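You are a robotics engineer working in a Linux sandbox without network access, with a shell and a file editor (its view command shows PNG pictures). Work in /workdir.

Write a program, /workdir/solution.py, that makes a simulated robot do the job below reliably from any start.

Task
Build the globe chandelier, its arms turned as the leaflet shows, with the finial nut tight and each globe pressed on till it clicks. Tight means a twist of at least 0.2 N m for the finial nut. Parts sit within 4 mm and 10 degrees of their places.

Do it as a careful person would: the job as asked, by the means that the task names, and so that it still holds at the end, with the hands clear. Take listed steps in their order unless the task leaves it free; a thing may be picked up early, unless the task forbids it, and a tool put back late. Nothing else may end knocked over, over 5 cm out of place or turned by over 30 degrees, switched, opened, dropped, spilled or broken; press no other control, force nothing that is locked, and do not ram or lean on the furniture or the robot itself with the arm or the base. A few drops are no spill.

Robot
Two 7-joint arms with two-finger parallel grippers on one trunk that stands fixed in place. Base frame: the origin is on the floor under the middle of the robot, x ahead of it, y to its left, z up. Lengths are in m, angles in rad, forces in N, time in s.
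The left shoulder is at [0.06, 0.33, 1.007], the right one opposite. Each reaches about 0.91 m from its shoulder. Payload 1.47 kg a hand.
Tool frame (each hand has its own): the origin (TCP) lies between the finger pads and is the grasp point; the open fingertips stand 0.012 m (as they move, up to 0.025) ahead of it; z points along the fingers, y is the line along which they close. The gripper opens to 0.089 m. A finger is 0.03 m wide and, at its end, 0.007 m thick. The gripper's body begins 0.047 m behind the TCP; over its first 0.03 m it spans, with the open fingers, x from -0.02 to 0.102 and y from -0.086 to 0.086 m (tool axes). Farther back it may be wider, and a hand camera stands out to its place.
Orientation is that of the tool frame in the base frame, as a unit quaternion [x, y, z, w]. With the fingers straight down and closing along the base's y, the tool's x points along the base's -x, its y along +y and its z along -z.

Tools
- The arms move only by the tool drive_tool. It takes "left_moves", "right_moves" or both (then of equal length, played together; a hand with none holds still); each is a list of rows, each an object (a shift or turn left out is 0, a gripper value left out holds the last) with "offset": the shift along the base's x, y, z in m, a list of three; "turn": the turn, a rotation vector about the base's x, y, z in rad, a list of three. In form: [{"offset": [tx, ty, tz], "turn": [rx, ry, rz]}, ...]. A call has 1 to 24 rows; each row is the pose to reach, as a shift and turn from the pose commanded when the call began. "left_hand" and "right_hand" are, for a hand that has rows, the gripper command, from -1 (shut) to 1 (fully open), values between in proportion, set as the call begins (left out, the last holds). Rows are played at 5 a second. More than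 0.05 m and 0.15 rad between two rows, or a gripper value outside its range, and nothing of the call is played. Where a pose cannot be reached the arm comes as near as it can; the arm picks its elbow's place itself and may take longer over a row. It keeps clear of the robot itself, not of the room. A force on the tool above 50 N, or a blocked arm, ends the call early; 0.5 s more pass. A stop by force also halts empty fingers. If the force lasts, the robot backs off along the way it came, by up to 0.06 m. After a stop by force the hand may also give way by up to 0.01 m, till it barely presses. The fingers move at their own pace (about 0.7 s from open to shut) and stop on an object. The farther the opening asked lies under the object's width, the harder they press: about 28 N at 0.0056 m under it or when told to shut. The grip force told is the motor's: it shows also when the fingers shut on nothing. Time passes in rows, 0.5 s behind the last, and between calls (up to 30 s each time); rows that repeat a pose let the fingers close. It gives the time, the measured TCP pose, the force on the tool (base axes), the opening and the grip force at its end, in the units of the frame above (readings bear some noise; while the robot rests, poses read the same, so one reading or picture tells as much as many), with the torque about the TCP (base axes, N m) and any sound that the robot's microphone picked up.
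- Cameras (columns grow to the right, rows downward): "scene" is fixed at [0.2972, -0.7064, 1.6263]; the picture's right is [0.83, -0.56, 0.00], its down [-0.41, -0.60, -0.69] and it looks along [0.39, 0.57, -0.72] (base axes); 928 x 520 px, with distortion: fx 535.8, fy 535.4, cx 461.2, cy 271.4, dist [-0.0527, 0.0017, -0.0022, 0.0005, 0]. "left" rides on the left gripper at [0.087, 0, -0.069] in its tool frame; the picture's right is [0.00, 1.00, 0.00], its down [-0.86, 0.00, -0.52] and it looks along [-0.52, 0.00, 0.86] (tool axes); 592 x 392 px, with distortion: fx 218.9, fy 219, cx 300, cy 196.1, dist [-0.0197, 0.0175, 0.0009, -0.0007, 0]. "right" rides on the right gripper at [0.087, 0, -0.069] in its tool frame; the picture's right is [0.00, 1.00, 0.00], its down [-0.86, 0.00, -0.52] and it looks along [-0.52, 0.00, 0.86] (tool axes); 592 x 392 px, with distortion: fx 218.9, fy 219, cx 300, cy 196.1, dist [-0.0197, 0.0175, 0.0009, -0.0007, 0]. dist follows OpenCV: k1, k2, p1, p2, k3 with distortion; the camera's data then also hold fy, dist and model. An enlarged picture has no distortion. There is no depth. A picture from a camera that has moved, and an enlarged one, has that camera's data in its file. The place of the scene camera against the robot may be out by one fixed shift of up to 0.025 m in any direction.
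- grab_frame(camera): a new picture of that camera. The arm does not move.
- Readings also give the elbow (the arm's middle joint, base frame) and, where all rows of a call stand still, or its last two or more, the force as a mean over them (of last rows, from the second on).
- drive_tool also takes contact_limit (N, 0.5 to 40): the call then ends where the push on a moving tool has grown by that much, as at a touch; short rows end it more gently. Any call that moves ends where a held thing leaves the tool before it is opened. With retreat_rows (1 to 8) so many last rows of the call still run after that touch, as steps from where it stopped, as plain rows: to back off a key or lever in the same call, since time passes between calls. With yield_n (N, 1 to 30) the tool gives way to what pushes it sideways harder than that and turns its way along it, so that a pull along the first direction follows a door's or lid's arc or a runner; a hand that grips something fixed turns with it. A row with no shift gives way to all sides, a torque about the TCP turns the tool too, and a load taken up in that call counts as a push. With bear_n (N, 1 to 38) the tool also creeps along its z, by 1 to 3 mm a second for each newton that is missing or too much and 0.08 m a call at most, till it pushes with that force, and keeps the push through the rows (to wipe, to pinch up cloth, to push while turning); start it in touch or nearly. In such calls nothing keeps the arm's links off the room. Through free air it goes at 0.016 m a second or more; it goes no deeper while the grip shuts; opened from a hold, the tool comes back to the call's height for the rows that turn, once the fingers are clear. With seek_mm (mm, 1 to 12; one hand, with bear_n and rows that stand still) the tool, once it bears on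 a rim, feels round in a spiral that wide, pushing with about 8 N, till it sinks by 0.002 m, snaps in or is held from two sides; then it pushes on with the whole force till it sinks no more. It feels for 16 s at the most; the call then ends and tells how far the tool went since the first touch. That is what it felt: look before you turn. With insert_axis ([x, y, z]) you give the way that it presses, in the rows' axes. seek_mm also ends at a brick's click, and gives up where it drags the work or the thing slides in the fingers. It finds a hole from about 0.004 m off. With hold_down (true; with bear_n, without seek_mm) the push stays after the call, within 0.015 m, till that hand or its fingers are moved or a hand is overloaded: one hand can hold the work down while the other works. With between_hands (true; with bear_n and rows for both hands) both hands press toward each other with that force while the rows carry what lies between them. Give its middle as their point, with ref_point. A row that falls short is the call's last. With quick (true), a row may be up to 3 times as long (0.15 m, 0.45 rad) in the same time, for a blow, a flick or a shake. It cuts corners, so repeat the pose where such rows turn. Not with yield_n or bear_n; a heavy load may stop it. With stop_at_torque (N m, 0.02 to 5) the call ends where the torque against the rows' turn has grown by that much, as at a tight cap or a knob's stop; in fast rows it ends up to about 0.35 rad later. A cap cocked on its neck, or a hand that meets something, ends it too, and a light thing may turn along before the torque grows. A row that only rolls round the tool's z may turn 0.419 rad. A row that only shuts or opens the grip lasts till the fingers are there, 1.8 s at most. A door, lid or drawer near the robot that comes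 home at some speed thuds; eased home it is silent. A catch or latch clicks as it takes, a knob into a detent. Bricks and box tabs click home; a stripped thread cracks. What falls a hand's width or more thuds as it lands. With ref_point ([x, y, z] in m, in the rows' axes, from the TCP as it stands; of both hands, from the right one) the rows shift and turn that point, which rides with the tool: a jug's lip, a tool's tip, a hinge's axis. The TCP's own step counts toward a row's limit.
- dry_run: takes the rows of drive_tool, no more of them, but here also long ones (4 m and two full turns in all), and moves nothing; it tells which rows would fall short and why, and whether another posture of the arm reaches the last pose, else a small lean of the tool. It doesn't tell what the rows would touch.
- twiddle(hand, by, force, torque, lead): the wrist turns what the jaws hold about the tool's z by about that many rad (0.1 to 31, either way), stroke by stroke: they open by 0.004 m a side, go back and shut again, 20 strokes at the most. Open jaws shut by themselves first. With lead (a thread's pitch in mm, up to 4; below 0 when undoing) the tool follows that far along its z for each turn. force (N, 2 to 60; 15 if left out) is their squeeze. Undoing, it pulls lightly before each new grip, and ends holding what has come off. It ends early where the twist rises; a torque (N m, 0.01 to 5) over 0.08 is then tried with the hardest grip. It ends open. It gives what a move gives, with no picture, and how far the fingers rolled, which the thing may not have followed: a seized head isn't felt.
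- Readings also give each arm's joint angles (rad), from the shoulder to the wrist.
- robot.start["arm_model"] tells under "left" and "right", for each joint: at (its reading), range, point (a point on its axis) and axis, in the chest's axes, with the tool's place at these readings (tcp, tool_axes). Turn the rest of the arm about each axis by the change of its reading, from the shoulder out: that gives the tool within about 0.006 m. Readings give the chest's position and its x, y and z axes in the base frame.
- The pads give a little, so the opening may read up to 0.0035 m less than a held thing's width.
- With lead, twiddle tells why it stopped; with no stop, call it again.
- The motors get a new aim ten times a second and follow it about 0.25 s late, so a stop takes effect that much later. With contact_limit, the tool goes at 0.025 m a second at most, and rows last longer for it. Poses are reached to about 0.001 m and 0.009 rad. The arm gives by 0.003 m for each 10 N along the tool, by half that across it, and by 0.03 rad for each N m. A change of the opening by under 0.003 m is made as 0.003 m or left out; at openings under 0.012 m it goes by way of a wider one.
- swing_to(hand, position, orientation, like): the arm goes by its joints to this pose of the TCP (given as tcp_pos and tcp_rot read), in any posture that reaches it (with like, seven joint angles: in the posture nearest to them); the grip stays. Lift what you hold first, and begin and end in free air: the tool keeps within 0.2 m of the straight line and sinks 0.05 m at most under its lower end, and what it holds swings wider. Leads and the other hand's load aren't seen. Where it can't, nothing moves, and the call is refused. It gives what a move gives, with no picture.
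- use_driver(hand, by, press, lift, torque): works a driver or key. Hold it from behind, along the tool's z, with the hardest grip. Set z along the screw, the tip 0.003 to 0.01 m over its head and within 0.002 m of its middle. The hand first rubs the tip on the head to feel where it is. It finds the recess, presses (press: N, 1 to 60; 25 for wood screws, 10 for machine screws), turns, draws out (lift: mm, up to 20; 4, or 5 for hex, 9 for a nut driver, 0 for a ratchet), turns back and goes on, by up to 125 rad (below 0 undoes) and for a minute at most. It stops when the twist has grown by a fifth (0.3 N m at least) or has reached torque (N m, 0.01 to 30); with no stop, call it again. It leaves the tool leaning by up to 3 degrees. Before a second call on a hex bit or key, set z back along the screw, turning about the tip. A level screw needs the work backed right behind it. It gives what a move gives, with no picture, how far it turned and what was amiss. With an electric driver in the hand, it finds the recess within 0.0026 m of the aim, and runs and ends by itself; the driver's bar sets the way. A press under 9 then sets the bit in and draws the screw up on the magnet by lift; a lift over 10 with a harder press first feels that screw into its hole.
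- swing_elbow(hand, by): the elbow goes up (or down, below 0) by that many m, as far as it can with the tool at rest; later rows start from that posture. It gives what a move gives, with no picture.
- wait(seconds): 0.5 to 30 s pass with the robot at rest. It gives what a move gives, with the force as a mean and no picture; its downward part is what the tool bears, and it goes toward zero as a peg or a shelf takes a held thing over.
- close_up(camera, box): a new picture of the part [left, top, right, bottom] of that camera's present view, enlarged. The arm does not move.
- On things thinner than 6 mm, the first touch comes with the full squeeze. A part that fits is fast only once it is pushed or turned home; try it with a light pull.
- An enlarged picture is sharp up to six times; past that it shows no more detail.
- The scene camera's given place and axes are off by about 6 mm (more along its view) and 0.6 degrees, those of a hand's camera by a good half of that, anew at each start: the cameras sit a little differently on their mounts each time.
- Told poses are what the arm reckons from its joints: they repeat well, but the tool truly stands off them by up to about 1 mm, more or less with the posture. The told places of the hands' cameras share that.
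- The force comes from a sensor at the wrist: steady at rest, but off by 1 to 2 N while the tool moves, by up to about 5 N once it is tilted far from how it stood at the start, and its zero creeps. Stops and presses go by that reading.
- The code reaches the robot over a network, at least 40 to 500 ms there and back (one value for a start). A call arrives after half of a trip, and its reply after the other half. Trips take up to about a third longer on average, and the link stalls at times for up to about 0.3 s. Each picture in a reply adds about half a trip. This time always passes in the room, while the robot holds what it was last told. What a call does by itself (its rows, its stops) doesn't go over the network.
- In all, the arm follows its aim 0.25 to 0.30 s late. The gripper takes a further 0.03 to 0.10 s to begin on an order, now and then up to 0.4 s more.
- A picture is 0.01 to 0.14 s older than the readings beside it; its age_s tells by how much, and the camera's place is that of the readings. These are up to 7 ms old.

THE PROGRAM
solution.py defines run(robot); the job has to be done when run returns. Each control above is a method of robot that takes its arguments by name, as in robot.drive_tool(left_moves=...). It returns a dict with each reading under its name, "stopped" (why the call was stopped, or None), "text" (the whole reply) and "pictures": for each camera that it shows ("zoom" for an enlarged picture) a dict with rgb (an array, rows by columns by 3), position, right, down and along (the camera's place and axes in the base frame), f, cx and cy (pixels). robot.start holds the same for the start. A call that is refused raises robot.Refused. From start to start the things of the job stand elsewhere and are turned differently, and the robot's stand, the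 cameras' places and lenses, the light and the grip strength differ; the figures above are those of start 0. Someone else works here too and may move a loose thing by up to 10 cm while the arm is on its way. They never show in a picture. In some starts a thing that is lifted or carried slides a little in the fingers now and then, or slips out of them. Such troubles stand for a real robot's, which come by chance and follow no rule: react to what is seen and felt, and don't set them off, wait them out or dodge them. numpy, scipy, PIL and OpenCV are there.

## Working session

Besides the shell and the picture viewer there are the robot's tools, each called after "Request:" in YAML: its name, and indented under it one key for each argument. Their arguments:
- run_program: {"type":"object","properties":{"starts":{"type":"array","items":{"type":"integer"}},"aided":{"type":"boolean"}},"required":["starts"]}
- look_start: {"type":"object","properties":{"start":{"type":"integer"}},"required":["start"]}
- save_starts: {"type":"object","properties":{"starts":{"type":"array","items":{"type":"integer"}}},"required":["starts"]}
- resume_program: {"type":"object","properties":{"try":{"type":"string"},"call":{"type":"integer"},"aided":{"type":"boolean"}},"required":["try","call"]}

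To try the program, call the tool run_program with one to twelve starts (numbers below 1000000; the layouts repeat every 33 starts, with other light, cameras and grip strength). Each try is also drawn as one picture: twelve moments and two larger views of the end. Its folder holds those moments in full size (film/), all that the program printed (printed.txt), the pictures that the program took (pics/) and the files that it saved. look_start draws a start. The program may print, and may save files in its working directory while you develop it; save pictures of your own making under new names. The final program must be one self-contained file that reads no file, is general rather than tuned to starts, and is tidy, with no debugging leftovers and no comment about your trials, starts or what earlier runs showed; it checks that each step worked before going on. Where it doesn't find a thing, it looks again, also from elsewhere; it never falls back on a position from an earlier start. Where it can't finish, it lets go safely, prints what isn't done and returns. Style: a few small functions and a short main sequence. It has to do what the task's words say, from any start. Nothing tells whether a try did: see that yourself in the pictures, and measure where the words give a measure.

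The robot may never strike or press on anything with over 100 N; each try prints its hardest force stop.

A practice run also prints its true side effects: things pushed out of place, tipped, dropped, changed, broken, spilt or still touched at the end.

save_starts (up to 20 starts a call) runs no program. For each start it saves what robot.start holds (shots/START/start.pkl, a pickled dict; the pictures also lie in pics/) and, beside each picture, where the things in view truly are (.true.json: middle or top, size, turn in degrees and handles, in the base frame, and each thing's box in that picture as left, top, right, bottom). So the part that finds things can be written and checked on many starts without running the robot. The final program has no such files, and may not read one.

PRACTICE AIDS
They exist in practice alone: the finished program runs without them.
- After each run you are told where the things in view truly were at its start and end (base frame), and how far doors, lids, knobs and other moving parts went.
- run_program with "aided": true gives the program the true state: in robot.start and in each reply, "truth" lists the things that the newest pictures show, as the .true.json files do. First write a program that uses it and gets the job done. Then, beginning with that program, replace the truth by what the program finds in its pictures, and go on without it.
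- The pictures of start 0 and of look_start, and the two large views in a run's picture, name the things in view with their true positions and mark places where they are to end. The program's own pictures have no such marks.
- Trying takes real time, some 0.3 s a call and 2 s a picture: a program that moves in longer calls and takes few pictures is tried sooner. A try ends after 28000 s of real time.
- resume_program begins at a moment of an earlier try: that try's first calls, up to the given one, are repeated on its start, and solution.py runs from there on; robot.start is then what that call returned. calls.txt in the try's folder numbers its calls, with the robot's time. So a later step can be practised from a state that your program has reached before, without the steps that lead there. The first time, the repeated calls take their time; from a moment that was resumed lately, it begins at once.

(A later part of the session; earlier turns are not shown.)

```bash
cd /workdir; ls runs | tail -20; for d in runs/024_start*; do echo == $d; grep EXP $d/log.txt | cut -c1-200; done
```

```text
021_start80
021_start84
023_start66
023_start68
023_start69
023_start70
023_start71
023_start72
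023_start73
023_start74
023_start75
023_start77
023_start81
023_start84
024_start0
024_start1
024_start11
024_start4
024_start7
024_start9
== runs/024_start0
61 98s EXP taken medium arm 0
74 136s EXP dropped [('mediu', [0.697, 0.511, 0.76], 0.0, 0)]
92 167s EXP taken medium arm 0
103 194s EXP dropped [('mediu', [0.679, 0.606, 0.757], 2.0, 90)]
149 278s EXP taken medium arm 0
178 333s EXP taken short arm 0
187 353s EXP dropped [('short', [0.64, 0.146, 0.757], -81.0, 90)]
228 422s EXP taken short arm 0
255 472s EXP taken long arm 0
264 489s EXP dropped [('long ', [0.725, 0.332, 0.757], -5.0, 90)]
306 568s EXP taken long arm 0
== runs/024_start1
64 100s EXP taken medium arm 0
75 124s EXP dropped [('mediu', [0.599, 0.458, 0.76], -23.0, 0)]
103 155s EXP taken medium arm 0
114 179s EXP dropped [('mediu', [0.703, 0.485, 0.757], -5.0, 90)]
156 245s EXP taken medium arm 0
183 291s EXP taken short arm 0
192 306s EXP dropped [('short', [0.715, 0.288, 0.757], 36.0, 90)]
213 332s EXP failed short arm 0 the short arm is not in the fingers
266 410s EXP taken short arm 1
292 446s EXP taken long arm 0
301 460s EXP dropped [('long ', [0.673, 0.266, 0.76], 12.0, 0)]
322 480s EXP taken long arm 0
== runs/024_start11
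64 90s EXP taken medium arm 0
77 123s EXP dropped [('mediu', [0.726, 0.489, 0.757], 5.0, 90)]
118 183s EXP failed medium arm 0 the medium arm is not in the fingers
139 208s EXP taken medium arm 1
150 238s EXP dropped [('mediu', [0.552, 0.442, 0.757], -21.0, 90)]
191 273s EXP failed medium arm 0 the medium arm is not where it should be
236 320s EXP failed medium arm 1 the medium arm is not where it should be
280 364s EXP failed medium arm 2 the medium arm is not where it should be
382 497s EXP taken medium arm 3
408 536s EXP taken short arm 0
417 550s EXP dropped [('short', [0.637, 0.19, 0.76], -15.0, 0)]
442 574s EXP taken short arm 0
468 609s EXP taken long arm 0
477 622s EXP dropped [('long ', [0.679, 0.311, 0.757], -3.0, 90)]
522 681s EXP taken long arm 0
== runs/024_start4
65 89s EXP taken medium arm 0
78 124s EXP dropped [('mediu', [0.721, 0.492, 0.757], 6.0, 90)]
119 186s EXP taken medium arm 0
128 203s EXP dropped [('mediu', [0.722, 0.529, 0.757], 21.0, 90)]
169 264s EXP taken medium arm 0
195 305s EXP taken short arm 0
204 320s EXP dropped [('short', [0.707, 0.246, 0.76], 22.0, 0)]
221 338s EXP taken short arm 0
247 379s EXP taken long arm 0
256 394s EXP dropped [('long ', [0.692, 0.306, 0.76], -6.0, 0)]
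275 414s EXP taken long arm 0
== runs/024_start7
66 95s EXP taken medium arm 0
77 117s EXP dropped [('mediu', [0.65, 0.538, 0.76], 16.0, 0)]
96 134s EXP taken medium arm 0
107 161s EXP dropped [('mediu', [0.616, 0.471, 0.76], 3.0, 0)]
127 187s EXP taken medium arm 0
153 229s EXP taken short arm 0
162 242s EXP dropped [('short', [0.618, 0.197, 0.757], 2.0, 90)]
209 301s EXP taken short arm 0
235 336s EXP taken long arm 0
244 350s EXP dropped [('long ', [0.707, 0.315, 0.757], 8.0, 90)]
285 406s EXP taken long arm 0
== runs/024_start9
62 92s EXP failed medium arm 0 the medium arm is not in the fingers
83 120s EXP taken medium arm 1
96 158s EXP dropped [('mediu', [0.65, 0.514, 0.76], -10.0, 0)]
114 186s EXP taken medium arm 0
125 212s EXP dropped [('mediu', [0.663, 0.505, 0.757], -22.0, 90)]
166 282s EXP taken medium arm 0
193 330s EXP failed short arm 0 the short arm is not in the fingers
213 358s EXP taken short arm 1
222 373s EXP dropped [('short', [0.699, 0.214, 0.76], 24.0, 0)]
239 393s EXP taken short arm 0
265 437s EXP taken long arm 0
274 454s EXP dropped [('long ', [0.726, 0.334, 0.76], -13.0, 0)]
292 482s EXP taken long arm 0
```

```bash
cd /workdir; cat src/a_parts.py src/b_vision.py
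```

```text
"""Build the globe chandelier as its leaflet shows.

Order: stem, long arm, sleeve, medium arm (+60 degrees seen from above), sleeve,
short arm (+120 degrees), finial nut, six globes.  Parts are found by colour in the
hand cameras and measured by fitting their outlines to the edges in enlarged pictures.
Poses are 4 x 4 matrices in the base frame; a part's origin is the middle of its foot.
"""
import itertools
from contextlib import suppress
from dataclasses import dataclass, replace

import cv2
import numpy as np
from numpy.linalg import inv, norm
from scipy.spatial import KDTree
from scipy.spatial.transform import Rotation

TABLE = 0.74                        # height of the table top
UP = np.array([0.0, 0.0, 1.0])
DEG = np.pi / 180


class Trouble(Exception):
    """A step did not work out."""


# ---------------------------------------------------------------- poses

def heading(angle):
    return np.array([np.cos(angle), np.sin(angle), 0.0])


def bearing(vector):
    return np.arctan2(vector[1], vector[0])


def wrap(angle, period=2 * np.pi):
    return (angle + period / 2) % period - period / 2


def turn(vector):
    return cv2.Rodrigues(np.array(vector, float))[0]


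def pose(position=(0, 0, 0), rotation=(0, 0, 0)):
    place = np.eye(4)
    place[:3, :3], place[:3, 3] = turn(rotation), position
    return place


def moved(points, place):
    return np.asarray(points) @ place[:3, :3].T + place[:3, 3]


def raised(place, height):
    return pose(height * UP) @ place


# ---------------------------------------------------------------- the parts
# A shape is a list of convex pieces, each a set of points in m.

def lathe(profile, x=0.0, sides=48, phase=0.0):
    """A turned piece; the profile lists (radius, height) in mm."""
    angles = phase + np.arange(sides) * 2 * np.pi / sides
    return np.array([(r * heading(a) + z * UP) / 1000 + (x, 0, 0) for r, z in profile for a in angles])


def hexagon(profile):
    """Like lathe, for (width across flats, height); two flats face along x."""
    return lathe([(w / np.sqrt(3), z) for w, z in profile], sides=6, phase=30 * DEG)


def block(*coordinates):
    return np.array(list(itertools.product(*coordinates)), float)


def socket_shape(x=0.0):
    return [lathe([(14, 0), (14, 23.4)], x), lathe([(14, 23.4), (13.4, 24)], x),
            lathe([(7, 24), (7, 38), (5, 41)], x), lathe([(5, 41)], x)]


def hub_shape():
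    return [lathe([(16, 0), (16, 20)]), lathe([(16, 20)]), hexagon([(14.4, 20)])]


def stem_shape(covered=60):
    """The stem, its hexagonal shaft showing from that height (mm) up."""
    shaft = hexagon([(14, min(covered, 174)), (14, 175)]).reshape(2, 6, 3)
    flats = [shaft[:, [k, k - 1]].reshape(4, 3) for k in range(6)]
    tip = [hexagon([(14, 175), (10.1, 179)]), lathe([(3.9, 179), (3.9, 188.3), (3, 190)]), lathe([(3, 190)])]
    foot = [lathe([(78, 0), (78, 18), (76.6, 19.8)], sides=120),
            lathe([(16.2, 27), (11.8, 33), (11.8, 60)]), lathe([(11.8, 60)])]
    return foot + (flats + tip if covered < 190 else [])


@dataclass(eq=False)
class Part:
    name: str
    colour: str
    shape: list
    marks: list             # (x, z, radius) of the details that are looked at enlarged
    radius: float           # of the body, or of an arm's bar
    height: float
    grip: tuple = (0, 0)    # x and z of the TCP when the part is held
    opening: float = 0.05   # of the fingers as they hover over it or let it go
    entry: float = 0.028    # how far it must sink from 5 mm above its peg to be on it
    stroke: float = 1.0     # how far at the most the hand can take it down from there
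    reach: float = 0.0      # from an arm's hub to its sockets
    play: tuple = (0, 0)    # how far its height and yaw may lie off a first guess


def brass_arm(name, reach, grip):
    bar = [block(np.linspace(-reach, reach, 15), (-0.006, 0.006), zs) for zs in ((0.0007, 0.0113), (0.0113,))]
    return Part(name, "brass", bar + hub_shape() + socket_shape(-reach) + socket_shape(reach),
                [(0, 0.012, 0.024), (-reach, 0.02, 0.028)], 0.006, 0.02, (-grip, 0.0275), 0.036,
                reach=reach, play=(0, 4 * DEG))


def lying(part, roll):
    """A part as it is fetched.  An arm, which may lie rolled about its bar (degrees), is held by its hub."""
    if not part.reach:
        return part
    middle, radius, grip = {0: (0.01, 0.016, 0.0275), 90: (0.016, 0.01, 0.04), 180: (0.031, 0.016, 0.048)}[abs(roll)]
    lie = pose(middle * UP, (roll * DEG, 0, 0)) @ pose(-0.01 * UP)
    return replace(part, shape=[moved(piece, lie) for piece in part.shape], radius=radius, height=2 * middle,
                   grip=(0, grip), opening=2 * radius + 0.008)


STEM = Part("stem", "brass", stem_shape(), [(0, 0.178, 0.02), (0, 0.02, 0.085)], 0.078, 0.03, play=(0, 30 * DEG))
LONG = brass_arm("long arm", 0.15, 0.08)
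MEDIUM = brass_arm("medium arm", 0.115, 0.06)
SHORT = brass_arm("short arm", 0.08, 0.042)
SLEEVE = Part("sleeve", "black", [lathe([(12, 0), (12, 30)]), lathe([(12, 30)]), lathe([(8.4, 30)])],
              [(0, 0.015, 0.026)], 0.012, 0.03, (0, 0.035), stroke=0.082)
NUT = Part("finial nut", "brass", [lathe([(13.4, 0), (13.4, 17)]), lathe([(13.4, 17), (8.9, 23.1), (0, 26)])],
           [(0, 0.013, 0.025)], 0.0134, 0.026, (0, 0.029), entry=0.0, stroke=0.011)
GLOBE = Part("globe", "white", [lathe([(27.05 * np.cos(a), 24.2 + 27.05 * np.sin(a))
                                      for a in np.arange(-66, 91, 6) * DEG], sides=60)],
             [(0, 0.024, 0.037)], 0.0265, 0.051, (0, 0.03), 0.066, entry=0.008, play=(0.012, 0))
SOCKET = Part("socket", "brass", socket_shape(), [(0, 0.02, 0.033)], 0.014, 0.024)

# The leaflet's steps: each part with its seat in the stem's frame.  A globe's x points at the stem.
STACK = [(part, pose(height * UP, (180 + angle) * DEG * UP)) for part, height, angle in (
    (LONG, 0.06, 0), (SLEEVE, 0.08, 0), (MEDIUM, 0.11, 60), (SLEEVE, 0.13, 0), (SHORT, 0.16, 120), (NUT, 0.18, 0))]
GLOBES = [(GLOBE, seat @ pose(rotation=side * UP) @ pose((-arm.reach, 0, SOCKET.height)))
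          for arm, seat in STACK if arm.reach for side in (0, np.pi)]


# ---------------------------------------------------------------- pictures

def finger_shape(gap):
    """Rough outline of what the gripper hides from its own camera, in the tool frame."""
    tip, half = 0.025 - 0.013 * (gap / 0.089) ** 3, gap / 2
    pieces = [block((-0.02, 0.022), (-0.06, 0.06), (-0.06, -0.046))]
    for side in (-1, 1):
        pad = block((-0.015, 0.015), (half, half + 0.008), (tip, tip - 0.04))
        back = block((-0.015, 0.015), (half + 0.004, half + 0.014), (tip - 0.017, tip - 0.04))
        link = np.vstack([block((-0.017, 0.017), (half + 0.006, half + 0.022), (tip - 0.036,)),
                          block((-0.017, 0.017), (0.014, 0.05 + half * 0.6), (-0.055,))])
        pieces += [piece * (1, side, 1) for piece in (pad, back, link)]
    return pieces


def fill(mask, pixels):
    corners = np.clip(pixels, -1e5, 1e5).round().astype(np.int32)
    cv2.fillConvexPoly(mask, cv2.convexHull(corners), 1)


class View:
    """One picture.  `fix` puts the camera's told place right: a shift and a turn in its own axes."""

    def __init__(self, picture, fix, blind=()):
        self.picture, self.rgb, self.fix, self.tensors = picture, picture["rgb"], fix, {}
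        self.axes = np.array([picture[k] for k in ("right", "down", "along")], float)
        self.hidden = np.zeros(self.rgb.shape[:2], np.uint8)
        for piece in blind:
            fill(self.hidden, self.pixels(piece))
        self.hidden = cv2.dilate(self.hidden, np.ones((5, 5), np.uint8))

    def pixels(self, points, refix=np.zeros(6)):
        pic, fix = self.picture, self.fix + refix
        p = ((points - pic["position"]) @ self.axes.T - fix[:3]) @ turn(fix[3:])
        depth = np.maximum(p[..., 2], 0.005)
        x, y = p[..., 0] / depth, p[..., 1] / depth
        k1, k2, p1, p2, _ = pic.get("dist", np.zeros(5))
        r2 = np.minimum(x * x + y * y, 4.0)
        k = 1 + k1 * r2 + k2 * r2 * r2
        x, y = (x * k + 2 * p1 * x * y + p2 * (r2 + 2 * x * x),
                y * k + 2 * p2 * x * y + p1 * (r2 + 2 * y * y))
        return np.stack([x * pic["f"] + pic["cx"], y * pic.get("fy", pic["f"]) + pic["cy"]], -1)

    def edge_strength(self, pixels, normals, blur):
        """How strong an edge lies across each normal at these pixels, from 0 to 1."""
        if blur not in self.tensors:
            soft = cv2.GaussianBlur(np.sqrt(self.rgb.astype(np.float32) + 8), (0, 0), blur)
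            gy, gx = np.gradient(soft * np.hypot(blur, 1), axis=(0, 1))
            self.tensors[blur] = np.dstack([(a * b).sum(2) for a, b in ((gx, gx), (gx, gy), (gy, gy))])
        tensor = cv2.remap(self.tensors[blur], pixels.astype(np.float32), None, cv2.INTER_LINEAR)
        (xx, xy, yy), (nx, ny) = tensor.transpose(2, 0, 1), normals.T
        across = np.maximum(xx * nx * nx + 2 * xy * nx * ny + yy * ny * ny, 0)
        strength = np.maximum(np.sqrt(across) - np.sqrt(np.maximum(xx + yy - across, 0)), 0)
        return strength / (strength + 0.25)


# ---------------------------------------------------------------- fitting outlines to edges
# A fit varies x: the part's shift and turn in its own axes, then a change of the camera's fix.

MATCH = 0.45        # share of an outline that must lie on edges for a part to count as seen where it is expected
LIKELY = 0.58       # the same for the best of all that is found in a search
SURE = 0.75         # the same for ending the search early


def outline(view, shape, place, refix):
    """Points (part frame) on the visible outlines of a shape, and their normals in the picture."""
    eye = moved(view.picture["position"], inv(place))
    hidden, points, normals = view.hidden.copy(), [], []
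    height, width = hidden.shape
    for piece in sorted(shape[::-1], key=lambda p: (-round(p[:, 2].max(), 5), round(norm(p.mean(0) - eye), 5))):
        pixels = view.pixels(moved(piece, place), refix)
        ring = cv2.convexHull(pixels.astype(np.float32), returnPoints=False)[:, 0]
        ring = np.append(ring, ring[0])
        steps = np.diff(pixels[ring], axis=0)
        run = np.append(0, np.cumsum(norm(steps, axis=1) + 1e-9))
        at = np.linspace(0, run[-1], int(np.clip(run[-1] / 5, 8, 800)) + 2)[1:-1]
        side = np.searchsorted(run, at) - 1
        spots = np.stack([np.interp(at, run, piece[ring, k]) for k in range(3)], 1)
        u, v = view.pixels(moved(spots, place), refix).round().astype(int).T
        seen = (u > 3) & (v > 3) & (u < width - 4) & (v < height - 4)
        seen[seen] = hidden[v[seen], u[seen]] == 0
        points.append(spots[seen])
        normals.append((steps[side] @ [[0, -1], [1, 0]] / np.diff(run)[side, None])[seen])
        fill(hidden, pixels[ring])
    return np.vstack(points), np.vstack(normals)


def traced(view, shape, place, x):
    """The outline's pixels for x, their normals, and their slopes by x."""
    points, normals = outline(view, shape, place @ pose(x[:3], x[3:6]), x[6:])
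    here, *near = [view.pixels(moved(points, place @ pose(y[:3], y[3:6])), y[6:])
                   for y in x + np.vstack([np.zeros(12), np.eye(12) * 1e-5])]
    return here, normals, (np.stack(near, -1) - here[..., None]) / 1e-5


def search(views, shape, place, span):
    """The x that matches best on a grid reaching `span` each way (three ways at the most)."""
    x, span = np.zeros(12), np.pad(np.array(span, float), (0, 12 - len(span)))
    for span in (span, span / 4):
        grid = block(*[np.linspace(-s, s, 17 if s else 1) for s in span])
        score = np.zeros(len(grid))
        for view in views:
            here, normals, slopes = (a[::2] for a in traced(view, shape, place, x))
            if len(here):
                blur = np.clip(round(norm(slopes * span / 8, axis=1).mean(0).max() * 0.6), 1, 6)
                shifted = here + (slopes @ grid.T).transpose(2, 0, 1)
                score += view.edge_strength(shifted, normals, float(blur)).sum(1)
        x = x + grid[score.argmax()]
    return x


def refine(views, shape, place, x, spread, widths=(5, 3, 2, 1.5, 1.5)):
    """Pull the outline onto the nearest edges; `spread` is how far x is expected to lie from 0.

    Returns x and, for each view, the share of the outline that lies on an edge.
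    """
    offsets = np.arange(-4, 4.01, 0.1)[:, None]
    prior = np.diag((np.pad(np.array(spread, float), (0, 12 - len(spread))) + 1e-6) ** -2)
    for width in widths:
        rows, misses, weights = [], [], []
        for view in views:
            here, normals, slopes = traced(view, shape, place, x)
            if len(here) > 30:
                strength = view.edge_strength(here + width * offsets[..., None] * normals, normals, 1.2)
                peak = (strength > np.roll(strength, 1, 0)) & (strength >= np.roll(strength, -1, 0))
                best = (strength * peak * np.exp(-0.5 * (offsets / 1.5) ** 2)).argmax(0)
                rows.append(np.einsum("ni,nik->nk", normals, slopes))
                misses.append(width * offsets[best, 0])
                weights.append(strength[best, np.arange(len(best))])
        if not rows:
            return x, [0.0]
        ends = np.cumsum([len(row) for row in rows[:-1]], dtype=int)
        rows, misses, weights = np.vstack(rows), np.concatenate(misses), np.concatenate(weights)
        step = np.zeros(12)
        for _ in range(6):
            w = 0.15 * (weights / (1 + ((misses - rows @ step) / (0.7 * width)) ** 2)) ** 2
            step = np.linalg.solve(rows.T @ (rows * w[:, None]) + prior, rows.T @ (w * misses) - prior @ x)
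        x = x + step
    on_edge = (np.abs(misses - rows @ step) < 4) & (weights > 0.4)
    return x, [share.mean() for share in np.split(on_edge, ends)]


def fit(views, shape, place, span, spread):
    """The pose near `place` at which the shape matches best, and how well (0 to 1); see `search` and `refine`."""
    x, matches = refine(views, shape, place, search(views, shape, place, span), spread)
    return place @ pose(x[:3], x[3:6]), min(matches)


# ---------------------------------------------------------------- spotting parts by colour

CELL = 0.002
PLAN = block(np.arange(0.40, 1.0, CELL), np.arange(-0.7, 0.7, CELL), (TABLE,)).reshape(-1, 700, 3)


def on_plan(view, image, height):
    """An image of the view's size, as it falls on the cells of PLAN at this height over the table."""
    return cv2.remap(image, view.pixels(PLAN + height * UP).astype(np.float32), None, cv2.INTER_LINEAR)


def colour_plan(view, part):
    """Two maps over PLAN: where the part's colour shows, and the bare ground that it may stand on."""
    seen = on_plan(view, 1 - view.hidden, part.height / 2) > 0
    rgb = on_plan(view, cv2.GaussianBlur(view.rgb, (0, 0), 0.7), part.height / 2) + 4.0
    ratio = np.log(rgb / np.median(rgb[seen & (np.abs(PLAN[..., 0] - 0.66) < 0.15)], axis=0))
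    warmth, light = ratio[..., 0] - ratio[..., 2], ratio.mean(-1)
    coloured = {"brass": warmth > 0.5, "black": (light < -0.6) & (warmth < 0.35),
                "white": (light > 0.45) & (warmth < 0.3)}[part.colour]
    table = (np.abs(ratio[..., 0] - ratio[..., 1]) < 0.13) & (np.abs(light) < 0.6)
    ground = (table | (part is GLOBE)) & ~coloured
    return (coloured & seen).astype(np.float32), (ground & seen).astype(np.float32)


def footprint(part, yaw):
    """Two masks about a part's middle: the cells that it covers, and a band round it."""
    half = round((part.reach + part.radius + 0.05) / CELL)
    cells = np.dstack(np.mgrid[-half:half + 1, -half:half + 1]) * CELL @ turn(yaw * UP)[:2, :2]
    x, y = np.abs(cells).transpose(2, 0, 1)
    distance = np.hypot(np.maximum(x - part.reach, 0), y) - part.radius
    if not part.reach:
        return distance < 0, np.abs(distance - 0.02) < 0.008
    knobs = np.minimum(np.hypot(x, y), np.hypot(x - part.reach, y)) - 0.014
    return np.minimum(distance, knobs) < 0, (np.abs(distance - 0.028) < 0.008) & (x > part.reach)


def spot(view, part):
    """Poses at which the colours in a picture suggest the part, the likeliest first."""
    coloured, ground = colour_plan(view, part)
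    yaws = np.arange(-90, 90, 3) * DEG if part.reach else [0.0]
    scores = []
    for yaw in yaws:
        body, band = (mask.astype(np.float32) / mask.sum() for mask in footprint(part, yaw))
        scores.append(cv2.filter2D(coloured, -1, body) * cv2.filter2D(ground, -1, band))
    turned, score = np.argmax(scores, 0), cv2.GaussianBlur(np.max(scores, 0), (0, 0), 1 if part.reach else 3)
    peaks = np.argwhere((score >= cv2.dilate(score, np.ones((21, 21)))) & (score > max(0.2, score.max() / 2)))
    peaks = sorted(map(tuple, peaks), key=lambda cell: -score[cell])[:6]
    return [pose(PLAN[cell], yaws[turned[cell]] * UP) for cell in peaks]


def room_plan(view, part, place):
    """Map over PLAN of the distance to the nearest thing other than the part itself."""
    own = np.zeros_like(view.hidden)
    for piece in part.shape:
        fill(own, view.pixels(moved(piece, place)))
    own = cv2.dilate(on_plan(view, own, part.height / 2), np.ones((7, 7)))
    free = cv2.medianBlur(own | (colour_plan(view, part)[1] > 0), 5)
    return cv2.distanceTransform(free, cv2.DIST_L2, 5) * CELL


def room_at(room, points):
    cells = np.clip(((points - PLAN[0, 0]) / CELL)[..., :2].round().astype(int), 0, np.array(room.shape) - 1)
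    return room[cells[..., 0], cells[..., 1]]
```

```bash
cd /workdir; cat src/c_hand.py
```

```text
# ---------------------------------------------------------------- the hands

CAMERA = pose((0.087, 0, -0.069), (0, -31 * DEG, 0)) @ pose(rotation=90 * DEG * UP)     # in the tool frame
MOUNTING = np.repeat([0.003, 0.007], 3)         # usual errors of a camera's told place and axes
TRAVEL = 1.015                                  # height at which a hand and its load clear the chandelier
POSTURE = [-0.3, 0.3, 0.3, 1.9, 0.0, 1.4]       # joint angles from which an arm reaches all of the table


def tool_pose(position, yaw, lean=0.0):
    """Fingers down with the camera behind them, as seen along `yaw`; a lean points them ahead."""
    return pose(position, yaw * UP) @ pose(rotation=(0, np.pi - lean, 0))


def attitude(tool):
    """A tool's lean from upright (as a rotation vector) and its yaw."""
    lean = np.cross(-UP, tool[:3, 2])
    lean *= np.arctan2(norm(lean), -tool[2, 2]) / (norm(lean) + 1e-12)
    return lean, bearing(-turn(-lean) @ tool[:3, 0])


def backed(tool, distance):
    return tool @ pose((0, 0, -distance))


def clearance(tool, points):
    """How far the gripper's body and the wrist stay from the points as they come down to a pose."""
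    x, y, z = moved(points, inv(tool)).T
    return min(np.max([low - x, x - 0.105, np.abs(y) - 0.086, z - end], axis=0).min()
               for low, end in ((-0.02, -0.047), (-0.075, -0.105)))


class Hand:
    def __init__(self, robot, side):
        self.robot, self.side, self.sign = robot, side, 1 if side == "left" else -1
        self.shoulder = np.array([0.06, 0.33 * self.sign, 1.007])
        self.lens = robot.start["pictures"][side]
        self.fix = np.zeros(6)                  # of the camera's told place, see View
        self.doubt = MOUNTING                   # how far that fix may still be out
        self.load, self.hold = None, None       # the part in the fingers and its pose in the tool frame
        self.source = None                      # the tool pose at which that part was taken
        self.clicked = False                    # whether a click was heard since this was last cleared
        self.note(robot.start)

    def note(self, reply):
        position, rotation, self.force, self.gap, self.joints = (
            np.array(reply[f"{self.side}_{key}"])
            for key in ("tcp_pos", "tcp_rot", "contact_force", "finger_gap", "joint angles"))
        self.place = self.aim = pose(position, Rotation.from_quat(rotation).as_rotvec())
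        self.clicked |= "snap" in reply["text"]
        return reply["stopped"]

    def call(self, control, **arguments):
        try:
            return getattr(self.robot, control)(**arguments)
        except self.robot.Refused as refusal:
            raise Trouble(f"the {self.side} hand's order was refused: {refusal}") from None

    def order(self, control, **arguments):
        """Call a control that moves the hand.  Returns why it stopped early, if it did."""
        return self.note(self.call(control, **arguments))

    def drive(self, rows, **options):
        return self.order("drive_tool", **{f"{self.side}_moves": rows}, **options)

    def grip(self, opening):
        self.drive([{"offset": [0, 0, 0]}], **{f"{self.side}_hand": min(opening / 0.089, 1) * 2 - 1})

    def release(self, opening=0.089):
        self.grip(opening)
        self.load = None

    def holds(self):
        return self.load is not None and abs(self.gap - 2 * self.load.radius) < 0.004

    def nudge(self, height):
        """Raise the commanded pose by this much; against a firm thing that changes the push."""
        count = int(abs(height) / 0.01) + 1
        return self.drive([{"offset": [0, 0, height * (k + 1) / count]} for k in range(count)])

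    def move(self, goal, step=0.035, spin=None, **options):
        """Go straight to a tool pose, turning the short way or by `spin`.  Returns why it stopped early."""
        start, (lean, yaw), (end_lean, end_yaw) = self.aim[:3, 3], attitude(self.aim), attitude(goal)
        spin = wrap(end_yaw - yaw) if spin is None else spin
        way = goal[:3, 3] - start
        count = int(max(norm(way) / step, (abs(spin) + norm(end_lean - lean)) / 0.14)) + 1
        path = [(start + s * way, turn(lean + s * (end_lean - lean)) @ tool_pose(UP, yaw + s * spin)[:3, :3])
                for s in np.linspace(0, 1, count + 1)]
        for k in range(0, count, 22):
            origin, axes = path[k]
            rows = [{"offset": list(point - origin), "turn": list(Rotation.from_matrix(turned @ axes.T).as_rotvec())}
                    for point, turned in path[k + 1:k + 23]]
            stopped = self.drive(rows, **options)
            if stopped:
                return stopped
        if self.is_at(goal):        # rows count from the commanded pose, round which the readings scatter
            self.aim = 0.7 * goal + 0.3 * self.place
        return None

    def is_at(self, goal):
        return norm(self.place[:3, 3] - goal[:3, 3]) < 0.004 and norm(self.place[:3, :3] - goal[:3, :3]) < 0.05

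    def go(self, goal, **options):
        stopped = self.move(goal, **options)
        if stopped:
            raise Trouble(f"a move {stopped}")

    def distance(self, point):
        """Level distance from the shoulder."""
        return norm((point - self.shoulder)[..., :2], axis=-1)

    def twist(self, tool):
        """Roughly the wrist joint's angle at this pose, from its end stop."""
        return self.sign * (attitude(tool)[1] - bearing(tool[:3, 3] - self.shoulder))

    def aloft(self, tool, height=TRAVEL):
        """The pose above this one at travelling height, drawn in as far as the arm's reach needs."""
        high = raised(tool, max(height - tool[2, 3], 0))
        wrist = backed(high, 0.247)[:3, 3]
        excess = self.distance(wrist) - 0.076 - np.sqrt(0.635 ** 2 - (wrist - self.shoulder)[2] ** 2)
        return pose(-max(excess, 0) * heading(bearing(wrist - self.shoulder))) @ high

    def travel(self, goal, height=TRAVEL):
        """Go up, across and down to a pose, turning the way that keeps the wrist off its stop."""
        if self.place[2, 3] < height - 0.005:
            self.go(self.aloft(self.place, height))
        over, joint = self.aloft(goal, height), self.joints[6] + np.pi
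        now = joint + wrap(self.twist(self.place) - joint)
        then = (self.twist(goal) + 10 * DEG) % (2 * np.pi) - 10 * DEG
        short = wrap(attitude(goal)[1] - attitude(self.place)[1])
        if not self.is_at(over):
            self.go(over, spin=short + 2 * np.pi * round((self.sign * (then - now) - short) / (2 * np.pi)))
        if not self.is_at(over):
            self.swing(over)
        if not self.is_at(goal):
            self.go(goal)

    def swing(self, goal):
        self.order("swing_to", hand=self.side, position=list(goal[:3, 3]),
                   orientation=list(Rotation.from_matrix(goal[:3, :3]).as_quat()),
                   like=POSTURE + [wrap(self.twist(goal) - np.pi)])

    def park(self):
        """Get out of the other hand's way and set the elbow right, which drifts as the arm works."""
        rest = tool_pose((0.46, 0.36 * self.sign, 1.03), 45 * DEG * self.sign)
        self.travel(rest)
        if abs(self.joints[0]) > 0.3:
            self.swing(rest)

    def view(self, picture, blind):
        fingers = [moved(piece, self.place) for piece in finger_shape(self.gap)]
        return View(picture, self.fix, fingers + blind)

    def overview(self, blind):
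        return self.view(self.call("grab_frame", camera=self.side)["pictures"][self.side], blind)

    def close_ups(self, part, place, margin):
        """Enlarged pictures of a part's marks, as far as they lie in the camera's field."""
        lens, views, held = self.lens, [], []
        if self.load not in (None, part):
            held = [moved(piece, self.place @ self.hold) for piece in self.load.shape]
        for x, z, radius in part.marks:
            point = moved((x, 0, z), inv(self.place @ CAMERA) @ place)
            depth = max(point[2], 0.01)
            middle = point[:2] / depth * lens["f"] + (lens["cx"], lens["cy"])
            half = (radius + margin) * norm(point) / depth ** 2 * lens["f"] * np.array([1.4, 1])
            box = np.clip([middle - half, middle + half], 0, lens["rgb"].shape[1::-1]).astype(int)
            if point[2] > 0.03 and np.all(box[1] - box[0] > 0.8 * half):
                reply = self.call("close_up", camera=self.side, box=box.ravel().tolist())
                views.append(self.view(reply["pictures"]["zoom"], held))
        return views

    def fits(self, parts, place, span, spread):
        """Pose and match of each of some similar parts near `place`; for span and spread see `fit`."""
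        views = self.close_ups(parts[0], place, max(span[:3]))
        spread = np.append(np.pad(spread, (0, 6 - len(spread))), self.doubt)
        return [fit(views, part.shape, place, span, spread) for part in parts]

    def measure(self, part, place, span, spread):
        place, match = self.fits([part], place, span, spread)[0]
        if match < MATCH:
            raise Trouble(f"the {part.name} is not where it should be")
        return place
```

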